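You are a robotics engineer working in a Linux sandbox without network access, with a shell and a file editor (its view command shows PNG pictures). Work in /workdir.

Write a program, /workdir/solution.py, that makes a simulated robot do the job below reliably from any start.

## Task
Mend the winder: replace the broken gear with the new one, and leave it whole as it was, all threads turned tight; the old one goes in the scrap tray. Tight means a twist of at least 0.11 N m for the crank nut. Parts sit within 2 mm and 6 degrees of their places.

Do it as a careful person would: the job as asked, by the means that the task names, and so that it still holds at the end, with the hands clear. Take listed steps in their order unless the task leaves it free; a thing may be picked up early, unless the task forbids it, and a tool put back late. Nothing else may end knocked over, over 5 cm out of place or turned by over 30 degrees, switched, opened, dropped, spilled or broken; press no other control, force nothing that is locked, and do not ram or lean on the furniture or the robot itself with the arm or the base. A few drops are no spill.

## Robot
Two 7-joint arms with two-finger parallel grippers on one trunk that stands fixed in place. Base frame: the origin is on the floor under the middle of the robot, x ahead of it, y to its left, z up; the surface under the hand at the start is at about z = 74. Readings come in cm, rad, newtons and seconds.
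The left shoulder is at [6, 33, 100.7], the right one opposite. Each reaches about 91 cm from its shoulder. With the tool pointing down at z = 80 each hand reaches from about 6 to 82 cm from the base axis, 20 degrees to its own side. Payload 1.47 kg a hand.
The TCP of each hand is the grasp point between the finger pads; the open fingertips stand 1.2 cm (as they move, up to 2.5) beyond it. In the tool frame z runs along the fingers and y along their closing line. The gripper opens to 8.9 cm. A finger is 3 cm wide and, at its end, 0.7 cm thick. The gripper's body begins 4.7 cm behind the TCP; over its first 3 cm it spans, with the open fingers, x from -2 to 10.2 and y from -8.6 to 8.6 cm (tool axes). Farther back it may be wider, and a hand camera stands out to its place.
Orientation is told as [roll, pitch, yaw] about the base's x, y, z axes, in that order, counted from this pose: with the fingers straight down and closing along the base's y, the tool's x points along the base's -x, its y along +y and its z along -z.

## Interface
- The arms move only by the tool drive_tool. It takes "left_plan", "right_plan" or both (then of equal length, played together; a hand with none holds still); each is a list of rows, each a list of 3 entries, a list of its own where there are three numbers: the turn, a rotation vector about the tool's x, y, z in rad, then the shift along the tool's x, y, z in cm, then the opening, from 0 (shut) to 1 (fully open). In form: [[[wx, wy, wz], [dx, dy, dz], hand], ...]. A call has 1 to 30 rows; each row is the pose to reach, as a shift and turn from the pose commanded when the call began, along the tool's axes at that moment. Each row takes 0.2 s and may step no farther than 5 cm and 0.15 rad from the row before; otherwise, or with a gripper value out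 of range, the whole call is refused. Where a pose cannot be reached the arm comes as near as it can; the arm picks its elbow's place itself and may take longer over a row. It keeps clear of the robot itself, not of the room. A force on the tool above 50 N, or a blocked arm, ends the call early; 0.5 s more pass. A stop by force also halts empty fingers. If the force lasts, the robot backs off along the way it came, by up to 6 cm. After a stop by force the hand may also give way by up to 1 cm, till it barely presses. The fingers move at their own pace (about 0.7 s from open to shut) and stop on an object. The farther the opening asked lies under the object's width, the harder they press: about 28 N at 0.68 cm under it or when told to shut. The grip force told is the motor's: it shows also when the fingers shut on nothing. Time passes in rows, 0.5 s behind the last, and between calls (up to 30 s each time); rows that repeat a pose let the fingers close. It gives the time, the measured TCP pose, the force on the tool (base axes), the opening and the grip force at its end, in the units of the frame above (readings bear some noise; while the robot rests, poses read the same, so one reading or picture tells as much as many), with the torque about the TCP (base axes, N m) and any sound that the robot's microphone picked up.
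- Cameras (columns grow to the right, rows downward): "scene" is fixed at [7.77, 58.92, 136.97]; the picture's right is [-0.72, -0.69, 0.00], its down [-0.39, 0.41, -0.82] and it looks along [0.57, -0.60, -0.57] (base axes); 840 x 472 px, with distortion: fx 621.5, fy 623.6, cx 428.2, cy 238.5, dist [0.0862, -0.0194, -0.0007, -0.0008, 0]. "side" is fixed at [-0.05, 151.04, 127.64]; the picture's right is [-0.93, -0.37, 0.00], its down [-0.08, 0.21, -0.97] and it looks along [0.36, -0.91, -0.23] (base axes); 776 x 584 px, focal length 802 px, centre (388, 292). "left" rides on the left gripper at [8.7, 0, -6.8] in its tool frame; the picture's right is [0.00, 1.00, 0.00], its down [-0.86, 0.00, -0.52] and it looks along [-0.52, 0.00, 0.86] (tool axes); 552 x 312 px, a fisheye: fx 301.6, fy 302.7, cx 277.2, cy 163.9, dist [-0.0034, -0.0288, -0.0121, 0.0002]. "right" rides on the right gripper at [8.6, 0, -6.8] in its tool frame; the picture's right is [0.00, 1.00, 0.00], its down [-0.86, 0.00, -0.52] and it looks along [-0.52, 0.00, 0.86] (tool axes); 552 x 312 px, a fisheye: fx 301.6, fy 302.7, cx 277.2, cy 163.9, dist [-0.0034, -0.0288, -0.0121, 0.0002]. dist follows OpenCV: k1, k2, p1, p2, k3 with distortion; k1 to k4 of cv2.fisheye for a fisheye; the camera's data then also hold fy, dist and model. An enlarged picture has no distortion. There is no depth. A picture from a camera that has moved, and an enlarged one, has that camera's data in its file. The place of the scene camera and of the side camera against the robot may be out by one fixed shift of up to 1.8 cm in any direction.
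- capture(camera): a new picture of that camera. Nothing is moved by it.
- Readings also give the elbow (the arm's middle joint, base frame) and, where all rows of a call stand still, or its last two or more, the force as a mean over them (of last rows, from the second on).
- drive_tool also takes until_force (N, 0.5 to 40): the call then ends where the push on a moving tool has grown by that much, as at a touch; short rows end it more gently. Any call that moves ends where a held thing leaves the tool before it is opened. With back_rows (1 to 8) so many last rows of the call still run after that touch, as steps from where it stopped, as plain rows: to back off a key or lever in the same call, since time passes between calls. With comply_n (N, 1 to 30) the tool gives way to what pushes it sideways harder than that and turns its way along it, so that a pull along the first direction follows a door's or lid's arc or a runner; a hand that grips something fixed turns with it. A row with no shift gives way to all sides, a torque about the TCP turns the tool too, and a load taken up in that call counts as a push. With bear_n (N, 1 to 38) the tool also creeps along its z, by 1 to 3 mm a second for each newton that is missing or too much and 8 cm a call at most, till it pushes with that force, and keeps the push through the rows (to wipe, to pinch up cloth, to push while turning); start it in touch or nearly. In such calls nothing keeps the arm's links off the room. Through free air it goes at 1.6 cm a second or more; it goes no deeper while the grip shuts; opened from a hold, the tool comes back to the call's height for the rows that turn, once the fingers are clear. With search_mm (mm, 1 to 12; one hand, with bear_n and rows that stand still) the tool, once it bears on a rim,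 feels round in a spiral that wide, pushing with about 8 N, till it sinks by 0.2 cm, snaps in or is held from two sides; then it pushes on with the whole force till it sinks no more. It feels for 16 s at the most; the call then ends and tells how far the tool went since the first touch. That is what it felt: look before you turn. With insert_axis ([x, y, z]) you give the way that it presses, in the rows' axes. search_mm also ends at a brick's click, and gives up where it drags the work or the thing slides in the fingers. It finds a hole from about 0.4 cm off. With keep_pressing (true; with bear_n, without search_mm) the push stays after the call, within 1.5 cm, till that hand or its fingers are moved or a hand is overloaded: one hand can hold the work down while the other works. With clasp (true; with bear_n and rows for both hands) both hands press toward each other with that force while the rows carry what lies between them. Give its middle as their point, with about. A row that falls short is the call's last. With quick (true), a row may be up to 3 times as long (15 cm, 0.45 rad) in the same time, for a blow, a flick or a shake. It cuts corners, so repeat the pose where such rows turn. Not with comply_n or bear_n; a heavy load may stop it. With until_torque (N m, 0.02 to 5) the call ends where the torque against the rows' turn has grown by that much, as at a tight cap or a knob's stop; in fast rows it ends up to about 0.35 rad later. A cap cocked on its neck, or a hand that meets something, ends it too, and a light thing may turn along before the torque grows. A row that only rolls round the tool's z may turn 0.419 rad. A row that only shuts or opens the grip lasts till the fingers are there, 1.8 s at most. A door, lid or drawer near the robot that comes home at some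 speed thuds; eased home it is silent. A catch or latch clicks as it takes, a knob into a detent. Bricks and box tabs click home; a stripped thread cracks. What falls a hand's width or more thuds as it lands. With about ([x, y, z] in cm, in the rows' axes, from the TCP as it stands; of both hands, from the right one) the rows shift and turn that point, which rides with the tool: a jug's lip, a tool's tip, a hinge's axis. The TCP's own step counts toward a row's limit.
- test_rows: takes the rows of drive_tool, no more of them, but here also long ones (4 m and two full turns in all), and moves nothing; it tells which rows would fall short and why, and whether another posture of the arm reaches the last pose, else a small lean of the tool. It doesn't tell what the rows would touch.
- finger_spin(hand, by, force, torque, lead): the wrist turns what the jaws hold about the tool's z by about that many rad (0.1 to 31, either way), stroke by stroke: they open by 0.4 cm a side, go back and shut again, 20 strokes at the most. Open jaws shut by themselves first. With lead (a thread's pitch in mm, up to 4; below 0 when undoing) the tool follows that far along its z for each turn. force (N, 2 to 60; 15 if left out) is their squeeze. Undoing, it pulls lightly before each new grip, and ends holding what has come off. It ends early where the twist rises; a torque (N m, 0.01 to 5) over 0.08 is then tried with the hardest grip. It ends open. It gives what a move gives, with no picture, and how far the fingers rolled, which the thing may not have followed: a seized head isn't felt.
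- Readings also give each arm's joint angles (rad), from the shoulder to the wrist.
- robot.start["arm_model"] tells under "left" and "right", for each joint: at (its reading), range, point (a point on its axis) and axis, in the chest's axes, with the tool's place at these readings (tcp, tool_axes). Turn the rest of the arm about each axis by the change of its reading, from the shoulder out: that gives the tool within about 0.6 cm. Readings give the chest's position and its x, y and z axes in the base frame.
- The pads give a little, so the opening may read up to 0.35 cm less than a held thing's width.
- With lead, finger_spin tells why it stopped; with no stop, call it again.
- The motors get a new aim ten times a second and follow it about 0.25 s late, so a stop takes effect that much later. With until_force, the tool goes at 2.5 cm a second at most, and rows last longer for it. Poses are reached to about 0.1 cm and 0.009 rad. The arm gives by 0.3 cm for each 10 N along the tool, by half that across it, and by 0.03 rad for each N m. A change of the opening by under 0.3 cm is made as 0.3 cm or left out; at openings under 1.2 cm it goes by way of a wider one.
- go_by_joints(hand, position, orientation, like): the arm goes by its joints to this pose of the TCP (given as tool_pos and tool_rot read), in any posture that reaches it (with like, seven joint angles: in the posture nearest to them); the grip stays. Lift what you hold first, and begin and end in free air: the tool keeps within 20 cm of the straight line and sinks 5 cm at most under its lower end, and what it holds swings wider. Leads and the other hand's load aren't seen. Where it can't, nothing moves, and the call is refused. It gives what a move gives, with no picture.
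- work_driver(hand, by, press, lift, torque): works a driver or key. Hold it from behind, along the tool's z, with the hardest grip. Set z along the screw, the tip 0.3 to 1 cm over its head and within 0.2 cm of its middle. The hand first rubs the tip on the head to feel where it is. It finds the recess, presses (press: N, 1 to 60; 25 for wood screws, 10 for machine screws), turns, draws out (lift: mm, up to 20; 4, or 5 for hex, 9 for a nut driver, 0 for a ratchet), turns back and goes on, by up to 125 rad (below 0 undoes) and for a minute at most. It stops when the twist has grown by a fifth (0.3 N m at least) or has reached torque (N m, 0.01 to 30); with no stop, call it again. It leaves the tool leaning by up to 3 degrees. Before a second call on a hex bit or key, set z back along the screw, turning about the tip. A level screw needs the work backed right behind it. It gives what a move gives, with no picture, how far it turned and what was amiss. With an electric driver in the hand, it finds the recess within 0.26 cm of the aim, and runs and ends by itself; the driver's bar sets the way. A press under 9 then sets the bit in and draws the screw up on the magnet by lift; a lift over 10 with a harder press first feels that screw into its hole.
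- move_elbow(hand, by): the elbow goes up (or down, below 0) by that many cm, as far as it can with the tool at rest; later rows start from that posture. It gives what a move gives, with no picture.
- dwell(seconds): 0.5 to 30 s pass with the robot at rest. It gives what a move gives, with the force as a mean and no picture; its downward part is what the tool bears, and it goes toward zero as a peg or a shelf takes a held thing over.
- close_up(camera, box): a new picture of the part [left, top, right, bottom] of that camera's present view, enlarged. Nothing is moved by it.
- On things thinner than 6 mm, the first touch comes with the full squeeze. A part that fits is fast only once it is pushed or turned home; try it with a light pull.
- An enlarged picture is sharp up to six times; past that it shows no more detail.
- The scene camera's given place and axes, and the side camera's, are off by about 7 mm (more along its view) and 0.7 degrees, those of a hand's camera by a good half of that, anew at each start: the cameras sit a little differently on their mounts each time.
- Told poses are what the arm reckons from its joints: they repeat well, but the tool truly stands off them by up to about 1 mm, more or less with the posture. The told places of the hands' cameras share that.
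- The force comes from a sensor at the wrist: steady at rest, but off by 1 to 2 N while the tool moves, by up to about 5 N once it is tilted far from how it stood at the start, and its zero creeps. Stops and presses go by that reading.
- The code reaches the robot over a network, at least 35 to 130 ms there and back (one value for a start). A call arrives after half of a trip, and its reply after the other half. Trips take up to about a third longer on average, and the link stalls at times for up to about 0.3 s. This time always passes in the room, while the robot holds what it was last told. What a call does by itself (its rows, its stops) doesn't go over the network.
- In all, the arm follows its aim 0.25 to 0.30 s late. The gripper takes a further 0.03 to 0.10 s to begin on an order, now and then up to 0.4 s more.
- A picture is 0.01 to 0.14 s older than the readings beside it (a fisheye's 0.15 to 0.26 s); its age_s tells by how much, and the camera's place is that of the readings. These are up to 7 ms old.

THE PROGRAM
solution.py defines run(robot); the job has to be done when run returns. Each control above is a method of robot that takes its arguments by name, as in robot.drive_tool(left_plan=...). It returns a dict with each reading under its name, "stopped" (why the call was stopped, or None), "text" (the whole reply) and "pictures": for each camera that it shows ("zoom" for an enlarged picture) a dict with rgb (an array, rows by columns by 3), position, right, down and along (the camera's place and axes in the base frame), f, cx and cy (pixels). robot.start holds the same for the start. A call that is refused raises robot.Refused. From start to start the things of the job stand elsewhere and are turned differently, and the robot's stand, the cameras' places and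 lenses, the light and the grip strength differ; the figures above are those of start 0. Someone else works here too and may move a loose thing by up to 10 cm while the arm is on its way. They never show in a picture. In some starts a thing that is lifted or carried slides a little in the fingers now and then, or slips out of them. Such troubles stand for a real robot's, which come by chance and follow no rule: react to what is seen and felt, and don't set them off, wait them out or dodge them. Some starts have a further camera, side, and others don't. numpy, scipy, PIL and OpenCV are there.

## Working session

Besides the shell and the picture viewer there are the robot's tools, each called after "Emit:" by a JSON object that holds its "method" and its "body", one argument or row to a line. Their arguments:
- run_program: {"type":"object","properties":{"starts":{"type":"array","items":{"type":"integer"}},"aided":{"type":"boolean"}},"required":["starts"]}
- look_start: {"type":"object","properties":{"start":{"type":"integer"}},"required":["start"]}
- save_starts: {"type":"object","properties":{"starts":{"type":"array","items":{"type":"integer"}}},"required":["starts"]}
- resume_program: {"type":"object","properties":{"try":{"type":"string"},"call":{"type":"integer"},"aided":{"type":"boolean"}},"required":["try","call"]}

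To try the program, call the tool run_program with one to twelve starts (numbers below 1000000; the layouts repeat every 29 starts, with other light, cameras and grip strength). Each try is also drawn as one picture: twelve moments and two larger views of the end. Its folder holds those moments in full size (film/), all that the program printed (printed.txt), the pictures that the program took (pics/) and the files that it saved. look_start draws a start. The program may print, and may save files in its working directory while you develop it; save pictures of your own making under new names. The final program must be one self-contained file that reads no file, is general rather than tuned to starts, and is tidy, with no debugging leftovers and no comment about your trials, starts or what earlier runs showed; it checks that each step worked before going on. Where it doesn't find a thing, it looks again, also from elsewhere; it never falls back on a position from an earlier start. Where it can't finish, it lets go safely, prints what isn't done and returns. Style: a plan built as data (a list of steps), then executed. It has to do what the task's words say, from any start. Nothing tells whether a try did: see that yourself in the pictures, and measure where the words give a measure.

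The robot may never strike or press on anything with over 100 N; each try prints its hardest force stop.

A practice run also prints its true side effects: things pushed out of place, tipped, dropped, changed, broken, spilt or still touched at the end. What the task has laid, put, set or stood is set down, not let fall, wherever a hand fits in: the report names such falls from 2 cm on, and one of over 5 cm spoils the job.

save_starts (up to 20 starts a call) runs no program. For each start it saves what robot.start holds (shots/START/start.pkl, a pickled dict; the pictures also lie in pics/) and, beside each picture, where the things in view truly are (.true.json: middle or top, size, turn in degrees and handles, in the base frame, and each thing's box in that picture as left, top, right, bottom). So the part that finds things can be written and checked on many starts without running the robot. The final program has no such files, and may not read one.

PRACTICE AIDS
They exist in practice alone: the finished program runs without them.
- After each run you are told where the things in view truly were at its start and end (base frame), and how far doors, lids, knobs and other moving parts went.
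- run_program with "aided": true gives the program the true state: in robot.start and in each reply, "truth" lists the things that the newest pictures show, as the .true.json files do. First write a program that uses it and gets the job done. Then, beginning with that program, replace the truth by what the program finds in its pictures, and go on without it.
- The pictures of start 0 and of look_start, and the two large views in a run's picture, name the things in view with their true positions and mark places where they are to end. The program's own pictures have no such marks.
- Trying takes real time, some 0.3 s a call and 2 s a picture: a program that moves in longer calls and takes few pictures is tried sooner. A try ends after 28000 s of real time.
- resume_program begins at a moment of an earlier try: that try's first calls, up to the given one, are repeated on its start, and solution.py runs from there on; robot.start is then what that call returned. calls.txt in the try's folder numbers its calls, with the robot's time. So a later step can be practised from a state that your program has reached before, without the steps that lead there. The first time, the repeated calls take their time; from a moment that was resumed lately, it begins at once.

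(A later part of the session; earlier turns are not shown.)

```bash
cd /workdir; cat src/d_hand.py src/e_bench.py
```

```text
# ------------------------------------------------------------------ the hands

DOWN = pose_of(np.diag([-1.0, 1.0, -1.0]))
WIDEST = 8.88
PALM = palm_shape()


class Failure(Exception):
    """The job cannot be finished."""


class Trouble(Exception):
    """Something went wrong that a new look and another attempt may mend."""


class OutOfReach(Trouble):
    """An arm fell short of a pose."""


def yaw_and_lean(tool):
    upright = tool @ DOWN
    yaw = yaw_of(upright)
    return yaw, rotation_vector(rotation(-UP * yaw) @ upright[:3, :3])


def leaning(pitch):
    """The tool pointing down, but pitched about its closing line; above 0 that lifts its camera."""
    return DOWN @ pose_of(rotation([0, pitch, 0]))


def backed(tool, length):
    return tool @ placed(z=-length)


def between(start, end, step, turn_step=0.12):
    """Poses from just after start to end, in even steps."""
    turn = rotation_vector(start[:3, :3].T @ end[:3, :3])
    count = max(1, math.ceil(distance(start, end) / step), math.ceil(np.linalg.norm(turn) / turn_step))
    return [pose_of(start[:3, :3] @ rotation(turn * share), start[:3, 3] + (end - start)[:3, 3] * share)
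            for share in np.arange(1, count + 1) / count]


class Hand:
    """One arm: its readings, the pose last commanded (aim), its camera, and what it holds."""

    def __init__(self, robot, name):
        self.robot, self.name, self.readings = robot, name, robot.start
        self.aim, self.width = self.pose, WIDEST
        self.held, self.grasp, self.held_width = None, None, 0.0
        arm, picture = robot.start["arm_model"][name], robot.start["pictures"][name]
        self.shoulder = np.array(robot.start["chest position"]) + arm["point"][0]
        self.wrist_sign = -np.sign(np.dot(arm["axis"][6], np.array(arm["tool_axes"])[:, 2]))
        axes = Rotation.from_matrix(np.column_stack([picture["right"], picture["down"], picture["along"]]))
        self.camera = inverse(self.pose) @ pose_of(axes.as_matrix(), picture["position"])
        self.mount, self.calibrated, self.missed = np.eye(4), False, []
        self.first_view = self.view_of(picture)

    @property
    def pose(self):
        axes = Rotation.from_euler("xyz", self.readings[self.name + "_tool_rot"]).as_matrix()
        return pose_of(axes, self.readings[self.name + "_tool_pos"]) @ DOWN

    @property
    def opening(self):
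        return self.readings[self.name + "_opening"]

    @property
    def force(self):
        return np.array(self.readings[self.name + "_ft_force"])

    @property
    def joints(self):
        return self.readings[self.name + "_joint angles"]

    @property
    def cramped(self):
        swing, lift, roll = self.joints[:3]
        return abs(swing) + abs(roll) > 2.4 or (lift < -0.25 and abs(roll) > 0.3)

    def azimuth(self, tool):
        x, y, _ = apply(tool, (0, 0, -27)) - self.shoulder
        return math.atan2(y, x)

    def wrist(self, tool):
        """How far the last joint stands from its lower stop at that pose; a full turn brings the upper."""
        return (yaw_and_lean(tool)[0] - self.azimuth(tool)) % TURN

    def yaw_to(self, tool):
        """The turn about the vertical that brings the tool there without crossing the last joint's stop."""
        told = math.pi + self.wrist_sign * self.joints[6]
        now = told + wrapped(self.wrist(self.aim) - told)
        return self.wrist(tool) - now + self.azimuth(tool) - self.azimuth(self.aim)

    def reaches(self, tool):
        flange = apply(tool, (0, 0, -24.7)) - self.shoulder
        along = flange @ tool[:3, 2]
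        stretch = math.hypot(along, math.sqrt(flange @ flange - along ** 2) - 7.6)
        return (26 < stretch < 62.5 and 0.5 < self.wrist(tool) < TURN - 0.5
                and all(np.linalg.norm(twist(tool, pose) * (1, 1, 1, 20, 20, 20)) > 3.5 for pose in self.missed))

    def hull(self, opening=None):
        """Points of the hand and of what it holds, in the tool's frame."""
        clouds = [PALM.cloud, finger_shape(self.opening if opening is None else opening).cloud]
        return np.vstack(clouds + ([apply(self.grasp, self.held.shape.cloud)] if self.held else []))

    def note(self, reply):
        self.readings = reply
        if self.held:
            self.held.move_to(self.pose @ self.grasp)
            if self.opening < self.held_width - 0.45 or "left the tool" in (reply["stopped"] or ""):
                part, self.held, self.aim = self.held, None, self.pose
                part.found = part.sure = False
                raise Trouble(f"the {part.name} slipped out of the {self.name} hand")

    def play(self, poses, **options):
        steps = [inverse(self.aim) @ pose for pose in poses]
        rows = [[rotation_vector(step[:3, :3]).tolist(), step[:3, 3].tolist(), self.width / WIDEST] for step in steps]
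        reply = self.robot.drive_tool(**{self.name + "_plan": rows}, **options)
        self.note(reply)
        return reply

    def press(self, poses, **options):
        """Plays poses while the arm finds its own way by feel."""
        self.play(poses, **options)
        self.aim = self.pose

    def drive(self, poses, **options):
        """Plays up to 30 poses; False if a touch ended it early."""
        start, reply = self.aim, self.play(poses, **options)
        end, pose = poses[-1], self.pose
        if reply["stopped"] and "row's line" in reply["stopped"]:
            way = unit((end - start)[:3, 3])
            line = min([start, *poses], key=lambda row: distance(row, pose))
            self.aim = pose_of(line[:3, :3], line[:3, 3] + way * (way @ (pose - line)[:3, 3]))
        elif reply["stopped"]:
            self.aim = pose
            raise Trouble(f"the {self.name} arm was stopped: {reply['stopped']}")
        elif distance(pose, end) > (0.25 if "out of reach" in reply["text"] else 1):
            self.aim = pose
            self.missed.append(end)
            raise OutOfReach(f"the {self.name} arm fell short")
        elif np.linalg.norm(self.force) < 1.8:
            self.aim = pose_of(rotation(0.3 * rotation_vector(pose[:3, :3] @ end[:3, :3].T)) @ end[:3, :3],
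                               0.7 * end[:3, 3] + 0.3 * pose[:3, 3])
        else:
            self.aim = end
        return not reply["stopped"]

    def follow(self, poses, **options):
        while poses:
            turned = np.cumsum([np.linalg.norm(rotation_vector(a[:3, :3].T @ b[:3, :3]))
                                for a, b in zip([self.aim, *poses], poses[:30])])
            count = int(np.sum(turned < 2.6))
            if not self.drive(poses[:count], **options):
                return False
            poses = poses[count:]
        return True

    def glide(self, goal, step=1.5, **options):
        return self.follow(between(self.aim, goal, step), **options)

    def open_to(self, width):
        if abs(width - self.width) > 0.01 or abs(width - self.opening) > 0.3:
            self.width = width
            self.drive([self.aim])

    def let_go(self, width):
        self.held = None
        self.open_to(width)

    def repose(self):
        """Keeps the tool's pose, but takes the posture in which the shoulder swings freely ahead."""
        self.note(self.robot.go_by_joints(hand=self.name, position=self.readings[self.name + "_tool_pos"],
                                          orientation=self.readings[self.name + "_tool_rot"],
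                                          like=[0, 0.3, 0, self.joints[3], 0, *self.joints[5:]]))
        self.aim = self.pose

    def spin(self, **options):
        reply = self.robot.finger_spin(hand=self.name, **options)
        self.note(reply)
        self.aim, self.width = self.pose, self.opening
        return reply["stopped"] or "", reply["fingers rolled"]

    def view_of(self, picture):
        return View(picture, self.pose @ self.camera, self.mount, Body(finger_shape(self.opening), self.pose))

    def picture(self, points=None):
        """A new picture, enlarged on the given points."""
        if points is None:
            reply = self.robot.capture(camera=self.name)
        else:
            lens = self.first_view
            pixels = lens.project(apply(lens.told @ inverse(self.pose @ self.camera), points))
            limits = np.array(lens.rgb.shape[1::-1])
            low, high = np.clip(pixels.min(axis=0) - 12, 0, limits), np.clip(pixels.max(axis=0) + 12, 0, limits)
            size = np.minimum(np.clip((high - low).max(), 120, 420), limits)
            corner = np.clip((low + high - size) / 2, 0, limits - size)
            reply = self.robot.close_up(camera=self.name, box=[int(v) for v in (*corner, *(corner + size))])
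        return self.view_of(reply["pictures"][self.name if points is None else "zoom"])


# ------------------------------------------------------------------ the room

class Terrain:
    """The height of everything known on the table; behind the board it rises, as the leaflet does."""

    CELL = 0.4
    GRID = np.dstack(np.meshgrid(np.arange(0, 120, CELL), np.arange(-90, 90, CELL)))

    def __init__(self, board, bodies):
        behind = (self.GRID - board.pose[:2, 3]) @ board.pose[:2, 1] - 16.5
        ramp = board.pose[2, 3] + np.clip(1.9 * behind, 0, 30)
        tops = np.zeros(ramp.shape, np.float32)
        solids = [apply(body.pose, corners) for body in [board, *bodies] for corners, _ in body.shape.solids]
        for corners in sorted(solids, key=lambda corners: corners[:, 2].max()):
            cv2.fillConvexPoly(tops, cv2.convexHull(self.cells(corners)), float(corners[:, 2].max()))
        self.heights = {0: np.maximum(tops, ramp).astype(np.float32)}

    def cells(self, points):
        cells = np.round((points[..., :2] - self.GRID[0, 0]) / self.CELL)
        return np.clip(cells, 0, np.array(self.GRID.shape[1::-1]) - 1).astype(np.int32)

    def height(self, points, margin=0.0):
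        """The greatest height within margin of each point."""
        reach = round(margin / self.CELL)
        if reach not in self.heights:
            disc = cv2.getStructuringElement(cv2.MORPH_ELLIPSE, (2 * reach + 1, 2 * reach + 1))
            self.heights[reach] = cv2.dilate(self.heights[0], disc)
        cells = self.cells(np.asarray(points))
        return self.heights[reach][cells[..., 1], cells[..., 0]]

    def clearance(self, points, margin=1.2):
        return float(np.min(points[:, 2] - self.height(points, margin)))

    def above(self, tool, hull, gap=0.9, least=0.0):
        """The tool's pose raised till the hull clears everything by gap."""
        return raised(tool, max(least, gap - self.clearance(apply(tool, hull))))

    def route(self, hand, goal):
        """Poses from the hand's aim to goal that pass over everything, and no higher than they must."""
        start, hull, step = hand.aim, hand.hull(), 2.2 if hand.held else 3.5
        (yaw, lean), (_, goal_lean), turn = yaw_and_lean(start), yaw_and_lean(goal), hand.yaw_to(goal)
        count = math.ceil(max(1, distance(start, goal) / step, (abs(turn) + np.linalg.norm(goal_lean - lean)) / 0.12))
        line = [pose_of(rotation(UP * (yaw + turn * share)) @ rotation(lean + (goal_lean - lean) * share),
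                        start[:3, 3] + (goal - start)[:3, 3] * share) @ DOWN for share in np.linspace(0, 1, count + 1)]
        needed = [self.above(pose, hull, gap=0.8)[2, 3] for pose in line]
        poses = [start]
        for i, pose in enumerate(line):
            height = min(max(needed[:i + 2]), max(needed[max(i - 1, 0):]))
            if i or height > start[2, 3] + 0.1:
                poses += between(poses[-1], raised(pose, height - pose[2, 3]), step + 0.3, 0.125)
        return poses[1:] + between(poses[-1], goal, step)


# ------------------------------------------------------------------ the things on the table

TABLE = 74.0
BLURRED_GEAR = blurred_gear_shape()
RESTING = (0.5, 0.5, 0.01, 0.001, 0.001, 0.2)
LEVEL = (0.5, 0.5, 0.5, 0.001, 0.001, 0.2)
LOOSE = (0.5, 0.5, 0.3, 0.1, 0.1, 0.2)
TUMBLED = (1.0, 1.0, 1.0, 0.3, 0.3, 0.3)
SHIFTED_IN_HAND = (0.1, 0.03, 0.1, 0.002, 0.002, 0.01)
TIPPED_IN_HAND = (0.1, 0.03, 0.1, 0.01, 0.05, 0.01)

# Where the fingertips go on a part, in how many equal ways, and the openings on, before and under it.
Grip = collections.namedtuple("Grip", "x height yaw ways width spread squeeze")


class Part(Body):
    """A thing of the job. It looks the same after a turn by period (0 if round). On the winder its
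    foot lies at seat, and it is free of its guides once the foot is above entry. After a fall it may
    be tilted as far as tumble says; if it has toppled it is taken by its round waist."""

    def __init__(self, name, shape, period, hue="any", teeth=0, seat=(0, 0, 0), entry=0.0, tumble=(0, 1),
                 grip=None, waist=None):
        super().__init__(shape)
        self.name, self.period, self.hue, self.teeth = name, period, hue, teeth
        self.seat, self.entry = placed(*seat), entry
        self.attitudes = list(attitudes(*tumble, period < TURN))
        self.usual_grip, self.waist = grip, waist
        self.found = self.sure = False

    @property
    def toppled(self):
        return self.waist is not None and tilt_of(self.pose) > 0.9

    @property
    def grip(self):
        return self.waist if self.toppled else self.usual_grip

    def attempt(self, pose, sigma, axes=None):
        """A copy to be fitted from pose; a round part keeps its turn about its own axis."""
        return self.trial(pose, sigma if self.period else (*sigma[:5], 1e-4), pose[:3, :3] if axes is None else axes)

    def grasps(self):
        """The tool's poses in the part's frame, each with its pitch about the closing line."""
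        grip = self.grip
        for pitch in (0, 0.2, -0.2, 0.35, -0.35, 0.5, -0.5):
            for way in range(grip.ways):
                tips = placed(grip.x, 0, grip.height + 1.1 * math.tan(abs(pitch)), grip.yaw + way * TURN / grip.ways)
                yield backed(tips @ leaning(pitch), tip_length(grip.width)), abs(pitch)

    def waist_grasps(self):
        """The tool's poses in the part's frame that close level across its waist, each with its drawbacks."""
        grip, (x, y, z) = self.waist, self.pose[:3, 2]
        middle, ways = apply(self.pose, (grip.x, 0, grip.height)), 2 if z > -0.95 else 8
        for way, pitch, aside, depth in itertools.product(range(ways), np.arange(-0.5, 1.2, 0.2), (0, 0.6, -0.6), (1.0, 0.6, 0.3)):
            tool = placed(*middle, math.atan2(y, x) + way * TURN / ways) @ leaning(pitch)
            grasp = inverse(self.pose) @ tool @ placed(aside, 0, depth - tip_length(grip.width))
            if not any(Body(shape, grasp).holds(self.shape.cloud, 0.1).any() for shape in (finger_shape(grip.spread), PALM)):
                yield grasp, pitch ** 2 + 0.5 * abs(aside) - 1.5 * depth


class Bench:
    """What is known of the board and the things on it. The parts on the winder ride on its base."""

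    def __init__(self):
        gear = dict(period=TURN / 4, teeth=32, seat=(0, 0, 1.85), entry=6.5, tumble=(0.9, 0.22),
                    grip=Grip(0, 2.15, 0, 4, 1.41, 3.2, 0.6))
        self.parts = {part.name: part for part in [
            Part("winder", base_shape(), TURN),
            Part("scrap tray", tray_shape(), TURN / 2),
            Part("idler", idler_shape(), TURN / 16, seat=(IDLER_X, 0, 1.85)),
            Part("pinion", pinion_shape(), TURN / 4, teeth=12, seat=(PINION_X, 0, 1.85)),
            Part("broken gear", gear_shape(), hue="yellow", **gear),
            Part("new gear", gear_shape(), hue="pale", **gear),
            Part("guard", guard_shape(), TURN, "pale", seat=(0, 0, 3.05), entry=6.5, tumble=(0.66, 0.22),
                 grip=Grip(-4.79, 0.65, TURN / 4, 2, 1.01, 2.8, 0.3)),
            Part("crank", crank_shape(), TURN, "red", seat=(0, 0, 3.78), entry=6.5, tumble=(math.pi, 0.52),
                 grip=Grip(3.1, 0.25, 0, 2, 1.76, 3.6, 1.0), waist=Grip(3.9, 2.9, 0, 2, 1.5, 3.0, 0.7)),
            Part("nut", nut_shape(), 0, "yellow", seat=(0, 0, 5.35), entry=6.5, tumble=(math.pi, 0.39),
                 grip=Grip(0, 0.28, 0, 12, 2.04, 3.4, 1.4), waist=Grip(0, 0.6, 0, 2, 2.04, 3.6, 1.4)),
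            Part("cone", cone_shape(), 0, "pale", seat=(PINION_X, 0, 3.78), entry=5.2, tumble=(1.85, 0.26),
                 grip=Grip(0, 5.45, 0, 12, 3.59, 6.0, 2.6), waist=Grip(0, 5.6, 0, 2, 3.75, 6.0, 2.6))]}
        self.board = Body(board_shape(), placed(60, 0, TABLE, -TURN / 4), (2, 2, 0.02, 0.001, 0.001, 0.2))
        self.base, self.tray = self.parts["winder"], self.parts["scrap tray"]
        for part in self.parts.values():
            if part.seat[2, 3] and part.name != "new gear":
                part.move_to(part.seat)
                self.mount(part)
                part.found = part.sure = True

    def mount(self, part):
        self.unmount(part)
        self.base.riders.append(part)

    def unmount(self, part):
        self.base.riders = [rider for rider in self.base.riders if rider is not part]

    def others(self, *parts):
        """The found things but these, each standing for itself alone."""
        left_out = [member for part in parts if part for member in part.members()]
        return [Body(part.shape, part.pose) for part in self.parts.values() if part.found and part not in left_out]

    def terrain(self, *without):
        return Terrain(self.board, self.others(*without))

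    def on_board(self, points, margin=0.0):
        x, y, _ = np.abs(apply(inverse(self.board.pose), points)).T
        return (x < 33 - margin) & (y < 12 - margin)

    def before_leaflet(self, grid):
        return (grid - self.board.pose[:2, 3]) @ self.board.pose[:2, 1] < 17

    def in_tray(self, part):
        x, y, z = apply(inverse(self.tray.pose), part.pose[:3, 3])
        return self.tray.found and part is not self.tray and max(abs(x), abs(y)) < 5.5

    def resting(self, part, pose):
        """That pose laid flat on the tray, the board or the table, whichever lies under its middle."""
        flat = part.trial(levelled(pose))
        middle = flat.middle()
        level = self.board.pose[2, 3] + 0.8 * self.on_board(middle)
        if part is not self.tray and self.in_tray(flat):
            level = self.tray.pose[2, 3] + 0.4
        return placed(*pose[:2, 3], level, yaw_of(pose))

    def has_room(self, part, pose):
        """Whether the part could be about at that pose without lying in the table or in another thing."""
        cores = apply(pose, part.shape.cores)
        inside = sum(other.holds(cores) for other in self.others(part)) > 0
        return np.mean(inside) < 0.25 and cores[:, 2].min() > self.board.pose[2, 3] - 1.5

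    def seats(self, part):
        """The poses in which the part sits on the winder, its first one first."""
        seat = self.base.pose @ part.seat
        wheel = {"new gear": "idler", "crank": "new gear", "cone": "pinion"}.get(part.name)
        if wheel:
            turn = yaw_of(inverse(self.base.pose) @ self.parts[wheel].pose)
            turn, period = (-turn / 2, TURN / 32) if wheel == "idler" else (turn, TURN / 4)
            seat = seat @ placed(yaw=wrapped(turn - yaw_of(part.seat), period))
        ways = {"new gear": 4, "cone": 4, "nut": 12}.get(part.name, 1)
        return [seat @ placed(yaw=way * TURN / ways) for way in range(ways)]

    def off_seat(self, part):
        """How far the part lies from its seat: sideways, upwards, and by its tilt."""
        relative = inverse(self.base.pose @ part.seat) @ part.pose
        return math.hypot(*relative[:2, 3]), relative[2, 3], tilt_of(relative)

    def is_seated(self, part):
        sideways, upwards, tilt = self.off_seat(part)
        return sideways < 0.2 and abs(upwards) < 0.17 and tilt < 0.1

    def spots(self, part):
        """Free places to lay the part down, the handiest first."""
        guard, table = self.parts["guard"], self.board.pose[2, 3]
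        kept_free = itertools.islice(self.spots(guard), 1) if part is not guard and guard in self.base.riders else []
        terrain = Terrain(self.board, self.others(part) + [Body(guard.shape, pose) for pose in kept_free])
        outline = Body(part.shape).corners()
        middle = placed(*-(outline.min(axis=0) + outline.max(axis=0))[:2] / 2)
        yaws = [yaw_of(part.pose)] + [yaw_of(self.board.pose) + k * TURN / 4 for k in range(4) if part.period == TURN]
        tall = [other for other in self.parts.values() if other.found and other is not part
                and other not in self.base.members() and "cone" in (part.name, other.name)]
        options = []
        for place in apply(self.board.pose, [(x, y, 0) for x in range(-32, 33, 2) for y in range(-22, 11, 2)]):
            if all(np.linalg.norm((other.middle() - place)[:2]) > 15 for other in tall):
                options += [(np.linalg.norm((place - self.base.middle())[:2]) + 20 * (not self.on_board(place))
                             + 2 * abs(wrapped(yaw - yaws[0])), placed(*place, yaw) @ middle) for yaw in yaws]
        for _, pose in sorted(options, key=lambda option: option[0]):
            points = apply(pose, part.shape.cloud)
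            lift = 0.8 * self.on_board(points, -2.0 if part is guard else 0.5).all()
            if (terrain.height(points, 1.2).max() < table + lift + 0.1 and terrain.height(points, 2.8).max() < table + 0.9
                    and apply(inverse(self.board.pose), points)[:, 1].min() > -27):
                yield raised(pose, lift)
```

```bash
cd /workdir; sed -n 1,345p src/f_job.py
```

```text
# ------------------------------------------------------------------ looking

NEAR, FAR = 17.5, 30.0


class Lookout:
    """Moves the hands about over the bench, and finds things with their cameras."""

    def __init__(self, robot):
        self.hands = [Hand(robot, "left"), Hand(robot, "right")]
        self.bench = Bench()
        self.active = None

    def withdraw(self, hand):
        side = math.copysign(12, hand.shoulder[1])
        poses = [placed(*(hand.shoulder + (38, side, -3)), yaw) @ DOWN for yaw in np.arange(0, TURN, TURN / 12)]
        goal = min(filter(hand.reaches, poses), key=lambda pose: abs(hand.yaw_to(pose)))
        if distance(hand.aim, goal) > 2:
            hand.follow(self.bench.terrain(hand.held).route(hand, goal))

    def travel(self, hand, goal):
        """Takes the hand to goal over everything, once the other hand is out of the way."""
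        if self.active is not hand:
            self.withdraw(self.hands[hand is self.hands[0]])
            self.active = hand
        terrain = self.bench.terrain(hand.held)
        if hand.cramped and not hand.held:
            hand.glide(terrain.above(hand.aim, hand.hull(), gap=12), 2.5)
            with contextlib.suppress(hand.robot.Refused):
                hand.repose()
        hand.follow(terrain.route(hand, goal) + [goal])

    def viewpoint(self, point, span, earlier=(), hands=None, pitch=0.0):
        """The handiest hand and pose to see a point from that far, and from another side than earlier."""
        terrain, options = self.bench.terrain(), []
        for hand in hands or self.hands:
            outwards = unit(np.cross(point - hand.shoulder, UP))
            for lean in (0, 0.3, 0.55):
                for yaw in yaw_and_lean(hand.aim)[0] + np.arange(0, TURN, TURN / 24):
                    tool = pose_of(rotation(outwards * lean)) @ placed(yaw=yaw) @ leaning(pitch)
                    camera = tool @ hand.camera
                    tool[:3, 3] = point - camera[:3, 2] * span - camera[:3, 3]
                    alike = sum(max(0, 0.6 - np.linalg.norm(unit(point - view.eye) - camera[:3, 2])) for view in earlier)
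                    options.append((5 * lean + 0.4 * abs(hand.yaw_to(tool)) + 20 * alike
                                    + 2 * (hand is not (self.active or self.hands[0])), hand, tool))
        for _, hand, tool in sorted(options, key=lambda option: option[0]):
            clear = terrain.above(tool, hand.hull(), gap=2.0)
            if distance(clear, tool) < 4 and hand.reaches(clear):
                return hand, clear
        raise Trouble("no hand can look there")

    def face(self, point, span, earlier=(), hands=None, pitch=0.0):
        """Brings a hand's camera before a point, as nearly as the arm can; gives that hand."""
        hand, tool = self.viewpoint(point, span, earlier, hands, pitch)
        with contextlib.suppress(OutOfReach):
            self.travel(hand, tool)
        return hand

    def look_at(self, body, earlier=(), hands=None, pitch=0.0):
        corners = body.edges(body.middle() + 30 * UP)[0]
        span = NEAR + 0.35 * np.ptp(corners, axis=0).max() + 12 * abs(pitch)
        return self.face(body.middle(), span, earlier, hands, pitch).picture(corners)

    def calibrate(self, hand, part):
        """Finds how the camera sits on the hand: only at its true place do all sides show the part alike."""
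        hand.open_to(WIDEST)
        views, copies = [], []
        for pitch in (0, 0, 0, 0.35):
            views.append(self.look_at(part, views, [hand], pitch))
            copies.append(self.best_fit(part, views[-1:], True))
            if copies[-1].score > 0.4:
                part.move_to(copies[-1].pose)
        good = [(view, copy) for view, copy in zip(views, copies) if copy.score > 0.4]
        if len(good) < 3:
            return False
        rows = np.vstack([np.hstack([np.eye(3), -view.told[:3, :3]]) for view, _ in good] + [0.1 * np.eye(6)[3:]])
        places = np.concatenate([copy.pose[:3, 3] for _, copy in good] + [np.zeros(3)])
        place, shift = np.linalg.lstsq(rows, places, rcond=None)[0].reshape(2, 3)
        hand.mount[:] = placed(*shift)
        start = pose_of(part.pose[:3, :3], place)
        best = part.attempt(start, LOOSE) if part.grip else part.attempt(levelled(start), LEVEL)
        fit(best, views, self.bench.others(part), mount=hand.mount)
        hand.calibrated = best.score > 0.45
        if hand.calibrated:
            part.move_to(best.pose)
        else:
            hand.mount[:] = np.eye(4)
        return hand.calibrated

    def best_fit(self, part, views, thorough):
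        """A copy of the part that fits the pictures best, at or (if thorough) near its present pose."""
        others = self.bench.others(part)

        def fitted(poses, sigma, reach=0.35):
            return best_of(fit(part.attempt(pose, sigma), views, others, reach) for pose in poses)

        starts = [part.pose] + [pose for _, pose in (search(part, views, 2.5, part.period, 3) if thorough else [])]
        if part.grip and self.bench.off_seat(part)[0] < 2 and tilt_of(part.pose) < 0.35:
            seat = self.bench.base.pose @ part.seat
            starts.append(seat @ placed(yaw=yaw_of(inverse(seat) @ part.pose)))
        best = fitted(starts, LOOSE, 0.35 if part.teeth else 0.9)
        if part.teeth and thorough:
            best = fitted([best.pose @ placed(yaw=k * TURN / part.teeth) for k in range(part.teeth // 4)], LOOSE)
        rest = self.bench.resting(part, best.pose)
        if distance(rest, best.pose) < 1.2 and tilt_of(best.pose) < 0.35:
            flat = fitted([rest], RESTING)
            alike = np.linalg.norm(twist(flat.pose, best.pose) * (1, 1, 1, 7, 7, 7)) < 0.4
            best = flat if flat.score > best.score - (0.15 if alike else 0.05) else best
        return best

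    def inspect(self, part):
        """Looks closely at where the part should be; True if it is there."""
        views = [self.look_at(part)]
        best = self.best_fit(part, views, False)
        if not self.active.calibrated:
            if best.score < 0.35:
                return False
            part.move_to(best.pose)
            return self.calibrate(self.active, part)
        if best.score < 0.55 or tilt_of(best.pose) > 0.02:
            views.append(self.look_at(part, views, [self.active]))
            best = self.best_fit(part, views, True)
        if best.score > 0.45:
            part.move_to(best.pose)
        return best.score > 0.45

    def rough_poses(self, part, view, centre, span):
        """Poses in any attitude within span of centre that suit the picture's hues and edges, the best first."""
        bench, found = self.bench, []
        terrain, table, ticks = bench.terrain(part), bench.board.pose[2, 3], np.arange(-span, span + 0.1, 0.5)
        for lift, attitude in itertools.product((0, 2, 4) if part.grip else (0,), part.attitudes):
            guess = Body(BLURRED_GEAR if part.teeth else part.shape, attitude)
            guess.move_to(placed(*(centre - guess.middle())[:2], table + 0.8 + lift - guess.corners()[:, 2].min()) @ attitude)
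            middle, size = guess.middle(), np.ptp(guess.corners(), axis=0).max()
            grid = middle + np.dstack([*np.meshgrid(ticks, ticks), np.zeros((len(ticks),) * 2)])
            likely = ((view.share(part.hue, grid[:, :, None] + at_height(circle(0.2 * size, corners=12), 0)) > 0.3)
                      & (terrain.height(grid, size / 2) > table + lift - 0.5) & bench.before_leaflet(grid[..., :2]))
            if likely.any():
                low, high = grid[likely].min(axis=0), grid[likely].max(axis=0)
                guess.move_to(placed(*((low + high) / 2 - middle)) @ guess.pose)
                period = TURN if tilt_of(attitude) % math.pi else 0 if part.teeth else part.period
                found += search(guess, [view], (high - low).max() / 2 + 0.5, period, 2,
                                lambda cells: view.sample(likely.astype(np.float32), (cells - grid[0, 0, :2]) / 0.5) > 0, 1.8)
        seat = raised(bench.base.pose @ part.seat, 0.3)
        if part.grip and np.abs(seat[:2, 3] - centre[:2]).max() < span + 4:
            found.append((1, placed(*seat[:3, 3], yaw_of(part.pose))))
        return [pose for merit, pose in sorted(found, key=lambda entry: -entry[0])[:60] if merit > 0.2]

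    def sightings(self, part, views, centre, span):
        """Copies of the part that fit the pictures in any attitude within span of centre, the best first."""
        bench, others = self.bench, self.bench.others(part)

        def plausible(pose):
            cores = apply(pose, part.shape.cores)
            shown = [(view, cores[view.shows(cores, others)]) for view in views]
            return bench.has_room(part, pose) and min([view.share(part.hue, p) for view, p in shown if len(p) > 5] or [0]) > 0.3

        def fitted(pose, views):
            if not part.teeth:
                return fit(part.attempt(pose, TUMBLED), views, others, 0.6)
            pose = fit(Body(BLURRED_GEAR, pose, (*TUMBLED[:5], 1e-4), pose[:3, :3]), views, others, 0.6).pose
            return best_of(fit(part.attempt(pose @ placed(yaw=k * TURN / part.teeth / 3), TUMBLED), views, others) for k in range(3))

        copies = [fitted(pose, [view]) for view in views
                  for pose in itertools.islice(filter(plausible, self.rough_poses(part, view, centre, span)), 14)]
        if len(views) > 1:
            copies = [fit(part.attempt(copy.pose, TUMBLED), views, others, 0.9) for copy in copies if copy.score > 0.35]
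        return sorted((copy for copy in copies if plausible(copy.pose)), key=lambda copy: -copy.evidence)

    def look_over(self, point, span, width, earlier=(), hands=None):
        """A picture of a square of that width about a point."""
        hand = self.face(point, span, earlier, hands)
        hand.open_to(WIDEST)
        return hand.picture(point + at_height(square(width), 0))

    def examine(self, part):
        """Looks at the part from two sides to see how it lies; True if it is there."""
        if not part.grip:
            part.move_to(self.bench.resting(part, part.pose))
            return self.inspect(part)
        if not (self.active.calibrated or self.calibrate(self.active, part)):
            return False
        views, middle, size = [], part.middle(), np.ptp(part.corners(), axis=0).max()
        for _ in range(2):
            views.append(self.look_over(middle, NEAR + 1 + 0.4 * size, size + 4, views, [self.active]))
        copies = self.sightings(part, views, middle, 3)
        if not copies or copies[0].score < 0.42:
            return False
        part.move_to(copies[0].pose)
        part.move_to(self.best_fit(part, views, bool(part.teeth)).pose)
        return True

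    def hunt(self, part):
        """Looks for the part where it was last, then tile by tile over the table, and all that twice."""
        last, board = part.pose.copy(), self.bench.board.pose
        here = np.append(part.middle()[:2], board[2, 3] + 2)
        tiles = apply(board, [(x, y, 2) for x in range(-45, 46, 18) for y in (8, -10, -28, -40)])
        seen = collections.defaultdict(list)
        for tile in 2 * [here, here, *sorted(tiles, key=lambda tile: np.linalg.norm(tile - here))]:
            part.found, views, tried = False, seen[tuple(tile)], []
            with contextlib.suppress(Trouble):
                views.append(self.look_over(tile, FAR - 2, 22, views[-2:]))
                for copy in self.sightings(part, views[-1:], tile, 10):
                    if copy.score > 0.38 and len(tried) < 2 and all(np.linalg.norm(copy.middle() - place) > 4 for place in tried):
                        tried.append(copy.middle())
                        part.move_to(copy.pose)
                        part.found = True
                        if self.examine(part):
                            return
        part.move_to(last)
        raise Failure(f"the {part.name} is nowhere to be seen")

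    def locate(self, part):
        """Finds the part: where it was, or else anywhere on the table."""
        if not (part.found and self.inspect(part)):
            self.hunt(part)
        part.sure = True

    def survey(self):
        """Finds the board, the winder, the tray and the new gear."""
        bench, board = self.bench, self.bench.board
        views = [hand.first_view for hand in self.hands]
        for centre in [(58, 15, TABLE), (58, -15, TABLE), None]:
            pose = search(board, views, 28, TURN / 2, 1)[0][1]
            found = board.trial(pose @ placed(yaw=TURN / 2 * (pose[0, 1] < 0)), board.sigma)
            fit(found, views, reach=1.5)
            if found.score > 0.15:
                break
            if centre is None:
                raise Failure("the board is nowhere to be seen")
            views.append(self.face(np.array(centre), FAR + 8).picture())
        board.move_to(found.pose)
        for part in (bench.base, bench.tray):
            part.move_to(raised(board.pose, 0.8))
            part.move_to(bench.resting(part, search(part, views, 35, part.period, 1, bench.before_leaflet)[0][1]))
            part.found = True
        self.locate(bench.base)
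        board.move_to(placed(*board.pose[:2, 3], bench.base.pose[2, 3] - 0.8, yaw_of(board.pose)))
        self.locate(bench.tray)
        gear, taken = bench.parts["new gear"], bench.terrain()
        gear.move_to(search(Body(BLURRED_GEAR, raised(board.pose, 0.8)), views, 40, 0, 1, lambda grid: (
            bench.before_leaflet(grid) & (taken.height(grid, 2.0) < board.pose[2, 3] + 1)))[0][1])
        self.locate(gear)


# ------------------------------------------------------------------ mending

ATTEMPTS = 12
TIGHT = 0.2


class Mender(Lookout):
    """Takes parts off the winder and puts them on."""

    tight = False

    def admits(self, hand, tool, part, terrain, fingers=True):
        """Whether the hand can stand at that pose with its fingers spread about the part."""
        return (hand.reaches(tool) and hand.reaches(raised(tool, 4))
                and terrain.clearance(apply(tool, PALM.cloud), 0.8) > 0.5
                and (not fingers or terrain.clearance(apply(tool, finger_shape(part.grip.spread).cloud), 0) > 0.05))

    def choose_grasp(self, part, goals):
        """The hand and grasp to take the part with, and the goal (if any) that it then reaches."""
        terrain, options = self.bench.terrain(part), []
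        loose = part not in self.bench.base.riders
        for hand in self.hands:
            for grasp, pitch in part.grasps():
                tool = part.pose @ grasp
                if self.admits(hand, tool, part, terrain, loose):
                    cost = 10 * pitch + 0.2 * abs(hand.yaw_to(tool)) + 1.5 * (hand is not self.active)
                    options.append((cost + 20, hand, grasp, None))
                    for rank, goal in enumerate(goals if pitch < 0.3 else []):
                        if self.admits(hand, goal @ grasp, part, terrain, False):
                            turn = abs(hand.wrist(goal @ grasp) - hand.wrist(tool))
                            options.append((cost + 0.5 * turn + 0.5 * min(rank, 1), hand, grasp, goal))
        if not options:
            raise Trouble(f"no hand can get at the {part.name}")
        return min(options, key=lambda option: option[0])[1:]

    def approach(self, hand, part, grasp):
        """Brings the spread fingers down about the part, after a last look from just above it."""
        bench = self.bench
        if not hand.calibrated and not self.calibrate(hand, bench.base if part in bench.base.riders else part):
            raise Trouble(f"the {hand.name} camera does not show the {part.name}")
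        hand.open_to(part.grip.spread)
        terrain = bench.terrain()
        self.travel(hand, terrain.above(backed(part.pose @ grasp, 4.5), hand.hull(), gap=0.3))
        target = bench.base if part in bench.base.riders else part
        best = self.best_fit(target, [hand.picture(target.corners())], False)
        if best.score < (0.25 if distance(best.pose, target.pose) < 0.4 else 0.45):
            target.sure = False
            raise Trouble(f"the {target.name} is not where it was")
        if tilt_of(target.pose) < 0.1 or distance(best.pose, target.pose) > 1:
            target.move_to(best.pose)
        tool = part.pose @ grasp
        hand.glide(backed(tool, 3.5))
        if not hand.glide(tool, 0.35, until_force=5) and distance(hand.pose, tool) > 0.25:
            raise Trouble(f"the fingers met something above the {part.name}")

    def take(self, hand, part, grasp):
        self.approach(hand, part, grasp)
        hand.open_to(part.grip.squeeze)
        if abs(hand.opening - part.grip.width) > 0.35:
            raise Trouble(f"the fingers did not close on the {part.name}")
        self.take_hold(hand, part)
        self.lift(hand, part)

    def take_hold(self, hand, part):
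        grasp = inverse(hand.pose) @ part.pose
        grasp[1, 3] -= apply(grasp, (part.grip.x, 0, part.grip.height))[1]
        hand.held, hand.grasp, hand.held_width = part, grasp, hand.opening

    def lift(self, hand, part):
        """Draws the held part straight up, clear of its guides."""
        bench = self.bench
        over = math.hypot(*(part.pose - bench.base.pose @ part.seat)[:2, 3]) < 1
        rise = bench.base.pose[2, 3] + part.entry + 0.8 - part.pose[2, 3] if over else 1.0
        bench.unmount(part)
        start = hand.aim
        if not hand.glide(raised(start, max(rise, 0.3)), 0.4, until_force=9):
            hand.glide(start, 0.2)
            self.release(hand, part)
            bench.base.sure = False
            raise Trouble(f"the {part.name} is stuck")

    def see_held(self, hand, *landmarks):
        """Finds how the part lies in the fingers, and in the same picture where the landmarks are."""
        part = hand.held
        view = hand.picture(np.vstack([body.corners() for body in (part, *landmarks)]))
        others = self.bench.others(part)
        best, tips = None, hand.pose @ placed(z=tip_length(hand.opening) - 0.5)
        for pitch, slide in [(0, 0), (0, 0.4), (0.15, 0), (-0.15, 0), (0.3, 0.2), (-0.3, 0.2), (0.5, 0.2), (-0.5, 0.2)]:
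            pose = tips @ pose_of(rotation([0, pitch, 0]), (0, 0, slide)) @ inverse(tips) @ part.pose
            for sigma in (SHIFTED_IN_HAND, TIPPED_IN_HAND):
                copy = fit(part.attempt(pose, sigma, hand.pose[:3, :3]), [view], others)
                best = copy if best is None or copy.score > best.score + 0.06 else best
            if best.score > 0.55:
                break
        if best.score > 0.35:
            part.move_to(best.pose)
            hand.grasp = inverse(hand.pose) @ part.pose
        for landmark in landmarks:
```

```bash
cd /workdir; sed -n 346,700p src/f_job.py; cat dev/drop.py dev/ed.py dev/s.sh
```

```text
            copy = self.best_fit(landmark, [view], False)
            if copy.score < 0.4:
                landmark.sure = False
                raise Trouble(f"the {landmark.name} is not where it was")
            landmark.move_to(copy.pose)

    def release(self, hand, part):
        """Opens the fingers and draws them back from the part."""
        part.sure = False
        hand.let_go(part.grip.spread)
        hand.glide(backed(hand.aim, 1.0), 0.5)
        hand.glide(raised(hand.aim, 3.5))

    def lay(self, hand, goal, *landmarks):
        """Sets the held part down at goal, which may ride on a landmark."""
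        part = hand.held
        terrain = self.bench.terrain(part)
        self.travel(hand, terrain.above(raised(goal, 1.5) @ inverse(hand.grasp), hand.hull()))
        before = [landmark.pose for landmark in landmarks]
        self.see_held(hand, *landmarks)
        for landmark, pose in zip(landmarks, before):
            goal = landmark.pose @ inverse(pose) @ goal
        hand.glide(raised(goal, part.pose[2, 3] - goal[2, 3]) @ inverse(hand.grasp))
        if hand.glide(raised(goal, 0.7) @ inverse(hand.grasp), 0.4, until_force=4):
            if hand.glide(raised(goal, -0.5) @ inverse(hand.grasp), 0.12, until_force=2.5):
                raise Trouble(f"nothing bears the {part.name} there")
        if part.pose[2, 3] > goal[2, 3] + 0.7:
            raise Trouble(f"something is in the way of the {part.name}")
        self.release(hand, part)

    def park(self, hand):
        """Lays the held part on a free spot from which a hand that reaches the winder can take it."""
        part, bench = hand.held, self.bench
        terrain = bench.terrain(part)
        upright = [grasp for grasp, pitch in part.grasps() if not pitch]
        fitters = [other for other in self.hands
                   if any(other.reaches(raised(seat, 6) @ grasp) for seat in bench.seats(part) for grasp in upright)]
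        for spot in bench.spots(part):
            for turn in np.arange(0, TURN, TURN / 4) if part.period != TURN else [0]:
                goal = spot @ placed(yaw=turn)
                if (self.admits(hand, goal @ inverse(hand.grasp), part, terrain)
                        and any(self.admits(other, goal @ grasp, part, terrain) for other in fitters or [hand] for grasp in upright)):
                    return self.lay(hand, goal)
        raise Trouble(f"there is no room for the {part.name}")

    def line_up(self, hand):
        """Holds the part just above its guides; gives its seat."""
        part, bench = hand.held, self.bench
        clear = part.entry - part.seat[2, 3] + 0.8
        seats = [seat for seat in bench.seats(part) if hand.reaches(seat @ inverse(hand.grasp))]
        if not seats:
            raise Trouble(f"the {part.name} lies badly in the fingers")
        seat = min(seats, key=lambda seat: abs(hand.yaw_to(seat @ inverse(hand.grasp))))
        self.travel(hand, raised(seat, clear) @ inverse(hand.grasp))
        for _ in range(3):
            self.see_held(hand, bench.base)
            seat = min(bench.seats(part), key=lambda other: abs(yaw_of(inverse(seat) @ other)))
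            error = inverse(raised(seat, clear)) @ part.pose
            if np.linalg.norm(error[:3, 3]) < 0.25 and np.linalg.norm(rotation_vector(error[:3, :3])) < 0.03:
                break
            hand.glide(raised(seat, clear) @ inverse(hand.grasp), 0.5)
            hand.drive([hand.aim])
        return seat

    def insert(self, hand):
        """Slides the held part down its guides onto its seat. The turn of a round part's socket is found by trying."""
        part = hand.held
        for _ in range(3):
            self.line_up(hand)
            for by_feel in (False, True, True):
                if by_feel:
                    hand.press([hand.aim], bear_n=5, search_mm=2, insert_axis=(-hand.aim[2, :3]).tolist())
                hand.glide(raised(hand.aim, -0.5 - self.bench.off_seat(part)[1]), 0.15, until_force=3)
                if self.bench.off_seat(part)[1] < 0.35:
                    return self.release(hand, part)
            self.lift(hand, part)
            if not part.period:
                hand.grasp = hand.grasp @ placed(yaw=TURN / 12)
        raise Trouble(f"the {part.name} does not go home")

    def review(self, part):
        """Makes sure of where the part is, and of whether it sits on the winder."""
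        bench = self.bench
        if not bench.base.sure:
            self.locate(bench.base)
        if part.sure:
            return
        bench.unmount(part)
        if part.found and part.grip and bench.off_seat(part)[0] < 2:
            views = [self.look_at(bench.base)]
            views.append(self.look_at(bench.base, views, [self.active]))
            base, best = self.best_fit(bench.base, views, False), self.best_fit(part, views, False)
            if min(base.score, best.score) > 0.45:
                bench.base.move_to(base.pose)
                part.move_to(best.pose)
                part.sure = True
        if not part.sure:
            self.locate(part)
        if bench.is_seated(part):
            bench.mount(part)

    def tipping(self, hand, grasp, part):
        """The ways to hold a toppled part over the ground at z = 0 so that it comes to rest, at best upright."""
        hull, now = hand.hull(part.grip.spread), tilt_of(part.pose)
        side = np.clip(now, TURN / 4, 1.85) if now < 2.2 else TURN / 4
        for lean in np.arange(-0.5, 1.4, 0.1):
            pose = leaning(lean) @ inverse(grasp)
            tilt, foot = tilt_of(pose), apply(pose, part.shape.cloud)[:, 2].min()
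            drop = max(0, foot + 0.1 - apply(leaning(lean), hull)[:, 2].min())
            rocking = min(tilt, abs(tilt - side), math.pi - tilt)
            if rocking < 0.3 and drop < 0.9:
                yield (20 * round(tilt / side) + 6 * rocking + 2 * drop + 0.5 * lean ** 2,
                       placed(*-part.trial(pose).middle()[:2], drop - foot) @ pose)

    def landing(self, hand, grasp, part, pose, spots, terrain):
        """Where to lay the part in that attitude: leaning outwards, and so that it can be tipped on from there."""
        for spot, turn in itertools.product(spots, (0, 0.4, -0.4, 2.4, -2.4)):
            middle = part.trial(spot).middle()
            x, y, _ = hand.shoulder - middle
            goal = placed(*middle[:2], spot[2, 3], math.atan2(y, x) + turn) @ pose
            tool, (x, y, z) = goal @ grasp, goal[:3, 2]
            onward = backed(placed(*middle[:2], spot[2, 3] + 0.8, math.atan2(-y, -x)) @ leaning(-0.4), 2.5)
            if ((abs(turn) < 1 or tool[2, 2] < -0.8) and terrain.clearance(apply(goal, part.shape.cloud), 2.0) > -0.05
                    and self.admits(hand, tool, part, terrain)
                    and (z > 0.9 or (distance(goal, part.pose) > 6 and self.admits(hand, onward, part, terrain)))):
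                return goal

    def stand_up(self, part):
        """Tips a toppled part upright on a free spot, or at least onto its side, from where it then can be."""
        terrain, options = self.bench.terrain(part), []
        for (grasp, drawback), hand in itertools.product(part.waist_grasps(), self.hands):
            if self.admits(hand, part.pose @ grasp, part, terrain):
                options += [(drawback + cost + (hand is not self.active), hand, grasp, pose)
                            for cost, pose in self.tipping(hand, grasp, part)]
        spots = list(itertools.islice(self.bench.spots(part), 0, 300, 3))
        for _, hand, grasp, pose in sorted(options, key=lambda option: option[0]):
            goal = self.landing(hand, grasp, part, pose, spots, terrain)
            if goal is not None:
                self.take(hand, part, grasp)
                self.lay(hand, goal)
                part.found = False
                return
        raise Trouble(f"no hand can stand the {part.name} up")

    def is_aside(self, part):
        terrain = self.bench.terrain(part)
        return terrain.height(apply(part.pose, part.shape.cloud), 0.4).max() < self.bench.board.pose[2, 3] + 0.9

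    def pick(self, part, goals):
        hand, grasp, goal = self.choose_grasp(part, goals)
        self.take(hand, part, grasp)
        return hand, goal

    def take_off(self, part):
        if self.is_aside(part):
            return True
        self.park(self.pick(part, [])[0])

    def scrap(self, part):
        bench = self.bench
        if not bench.tray.sure:
            self.locate(bench.tray)
        if bench.in_tray(part) and tilt_of(part.pose) < 0.06:
            return True
        middle = bench.tray.pose[:3, 3] + 0.4 * UP
        hand, goal = self.pick(part, [placed(*middle, yaw_of(part.pose) + k * TURN / 8) for k in range(8)])
        self.park(hand) if goal is None else self.lay(hand, goal, bench.tray)

    def put_on(self, part):
        if part in self.bench.base.riders:
            return True
        hand, goal = self.pick(part, self.bench.seats(part))
        self.park(hand) if goal is None else self.insert(hand)

    def recentre(self, hand, nut):
        """Sets the open fingers level about the nut's axis, at their present height."""
        axis = self.bench.base.pose @ nut.seat
        hand.glide(placed(*axis[:2, 3], hand.pose[2, 3], yaw_and_lean(hand.aim)[0]) @ DOWN)

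    def on_stud(self, nut):
        sideways, upwards, tilt = self.bench.off_seat(nut)
        return sideways < 0.3 and upwards < 0.8 and tilt < 0.2

    def unscrew(self, nut):
        if not self.on_stud(nut):
            return self.take_off(nut)
        hand, grasp, _ = self.choose_grasp(nut, [])
        self.approach(hand, nut, grasp)
        for _ in range(8):
            if "come off" in hand.spin(by=-2 * TURN, force=25, lead=-1.0)[0]:
                break
            self.recentre(hand, nut)
        else:
            raise Trouble("the nut does not come off")
        nut.move_to(levelled(hand.pose @ inverse(grasp)))
        hand.width = nut.grip.squeeze
        self.take_hold(hand, nut)
        self.lift(hand, nut)
        self.park(hand)

    def screw(self, nut):
        if nut in self.bench.base.riders and self.tight:
            return True
        if self.on_stud(nut):
            hand, grasp, _ = self.choose_grasp(nut, [])
            self.approach(hand, nut, grasp)
        else:
            hand, goal = self.pick(nut, self.bench.seats(nut))
            if goal is None:
                return self.park(hand)
            hand.glide(self.line_up(hand) @ inverse(hand.grasp), 0.12, until_force=2.5)
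        hand.held, nut.sure = None, False
        for _ in range(7):
            stop, rolled = hand.spin(by=2 * TURN, force=25, lead=1.0, torque=TIGHT)
            self.tight = "torque asked for" in stop and abs(rolled) < 0.6
            if self.tight:
                break
            self.recentre(hand, nut)
        nut.move_to(self.bench.seats(nut)[0])
        self.release(hand, nut)

    def study_wheels(self, _):
        """Finds how the two small wheels stand, which the new gear and the cone have to meet."""
        bench = self.bench
        views = [self.look_at(bench.base)]
        bench.base.move_to(self.best_fit(bench.base, views, False).pose)
        for wheel in (bench.parts["idler"], bench.parts["pinion"]):
            copies = [wheel.attempt(wheel.pose @ placed(yaw=turn), (0.03, 0.03, 0.01, 0.001, 0.001, 0.2))
                      for turn in np.arange(0, wheel.period, 0.13)]
            for copy in copies:
                fit(copy, views, bench.others(wheel), 0.15)
            wheel.move_to(best_of(copies).pose)
        return True

    def turn_back(self, crank):
        """Turns the wheels by the cone till the crank points the way it did."""
        bench, parts = self.bench, self.bench.parts
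        cone, crank.sure = parts["cone"], False
        for part in (cone, crank):
            self.review(part)
            if part not in bench.base.riders:
                raise Failure(f"the {part.name} has left its seat")
        error = yaw_of(inverse(bench.base.pose) @ crank.pose)
        if abs(error) < 0.06:
            return True
        turn = placed(yaw=np.clip(error * parts["new gear"].teeth / parts["pinion"].teeth, -1, 1))
        hand, grasp, _ = self.choose_grasp(cone, [cone.pose @ inverse(turn)])
        self.approach(hand, cone, grasp)
        hand.open_to(cone.grip.squeeze)
        hand.glide(cone.pose @ inverse(turn) @ inverse(cone.pose) @ hand.aim)
        crank.move_to(crank.pose @ placed(yaw=-yaw_of(turn) * parts["pinion"].teeth / parts["new gear"].teeth))
        self.release(hand, cone)

    def set_down(self, hand):
        """Lowers the held part onto whatever is under it, and lets it go."""
        part = hand.held
        hand.glide(raised(hand.aim, self.bench.board.pose[2, 3] - 0.5 - part.corners()[:, 2].min()), 0.2, until_force=3)
        self.release(hand, part)
        part.found = False

    def recover(self, part):
        """Brings the working hand back to being empty and clear of the part."""
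        hand, part.sure = self.active, False
        with contextlib.suppress(Trouble):
            if hand.held:
                self.lift(hand, hand.held)
                self.park(hand)
        with contextlib.suppress(Trouble):
            if hand.held:
                self.set_down(hand)
        with contextlib.suppress(Trouble):
            hand.let_go(max(hand.width, part.grip.spread if part.grip else 0))
            hand.glide(self.bench.terrain().above(hand.aim, hand.hull(), least=0 if part.found else 6), 1.0)

    def carry_out(self, action, name):
        """Repeats a step's action till a look shows that it is done."""
        part = self.bench.parts[name]
        for _ in range(ATTEMPTS):
            try:
                self.review(part)
                if part.toppled:
                    self.stand_up(part)
                elif action(self, part):
                    return
            except Trouble as trouble:
                print(f"{trouble}; looking again")
                self.recover(part)
        raise Failure(f"no attempt with the {name} worked")

    def finish(self):
        """Leaves the hands empty and away from the work."""
        for hand in self.hands:
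            with contextlib.suppress(Trouble):
                if hand.held:
                    self.set_down(hand)
            with contextlib.suppress(Trouble):
                self.withdraw(hand)


PLAN = [
    ("take the cone off", Mender.take_off, "cone"),
    ("unscrew the crank nut", Mender.unscrew, "nut"),
    ("take the crank off", Mender.take_off, "crank"),
    ("take the guard off", Mender.take_off, "guard"),
    ("lay the broken gear in the scrap tray", Mender.scrap, "broken gear"),
    ("see how the small wheels stand", Mender.study_wheels, "winder"),
    ("put the new gear on", Mender.put_on, "new gear"),
    ("put the guard on", Mender.put_on, "guard"),
    ("put the crank on", Mender.put_on, "crank"),
    ("screw the crank nut tight", Mender.screw, "nut"),
    ("put the cone on", Mender.put_on, "cone"),
    ("see that the crank points as it did", Mender.turn_back, "crank"),
]


def run(robot):
    mender, done = Mender(robot), 0
    try:
        mender.survey()
        for _, action, name in PLAN:
            mender.carry_out(action, name)
            done += 1
    except (Failure, Trouble, robot.Refused) as reason:
        print(f"Stopped: {reason}. Not done: {', '.join(text for text, _, _ in PLAN[done:])}.")
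    mender.finish()
import random as _random
_RNG = _random.Random(); _DROP = dict(p=1.0, armed=False, left=99)
_drive, _lift = Hand.drive, Mender.lift
def _lift2(self, hand, part):
    _lift(self, hand, part); _DROP["armed"] = _RNG.random() < _DROP["p"] and _DROP["left"] > 0 and (_DROP.get("only") is None or part.name in _DROP["only"])
def _drive2(self, poses, **options):
    if self.held and _DROP["armed"] and len(poses) > 2 and not options:
        _DROP["armed"] = False; _DROP["left"] -= 1
        k = _RNG.choice([0, len(poses) - 1] + 2 * list(range(len(poses)))[:len(poses)]) ; poses = poses[:k + 2][:30]
        steps = [inverse(self.aim) @ pose for pose in poses]
        rows = [[rotation_vector(s[:3, :3]).tolist(), s[:3, 3].tolist(), (self.width if i < k else self.held_width + 1.2) / WIDEST] for i, s in enumerate(steps)]
        reply = self.robot.drive_tool(**{self.name + "_plan": rows}); self.width = self.held_width + 1.2; self.held_width = 99
        _log("FORCED DROP", self.held.name, k); self.note(reply)
    return _drive(self, poses, **options)
Hand.drive, Mender.lift = _drive2, _lift2
def ed(f,*pairs):
    p='/workdir/'+f; s=open(p).read()
    for a,b in zip(pairs[::2],pairs[1::2]):
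        assert s.count(a)==1,(s.count(a),a)
        s=s.replace(a,b)
    open(p,'w').write(s)
#!/bin/bash
# s.sh RUN START FROM_CALL TO_CALL [WIDTH]: the log between two calls, shortened
dev/l.sh $1 $2 | awk -v a=$3 -v b=$4 '{n=substr($0,2,3)+0} n>=a && n<=b' | sed -E 's/^\[ *([0-9]+) +[0-9]+\] */\1 /; s/ T \[[^]]*\]//; s/; the commanded pose now lies.*//; s/changed by as much as was asked/touch/; s/until_force/uf/; s/ drive / /' | cut -c1-${5:-170}
```

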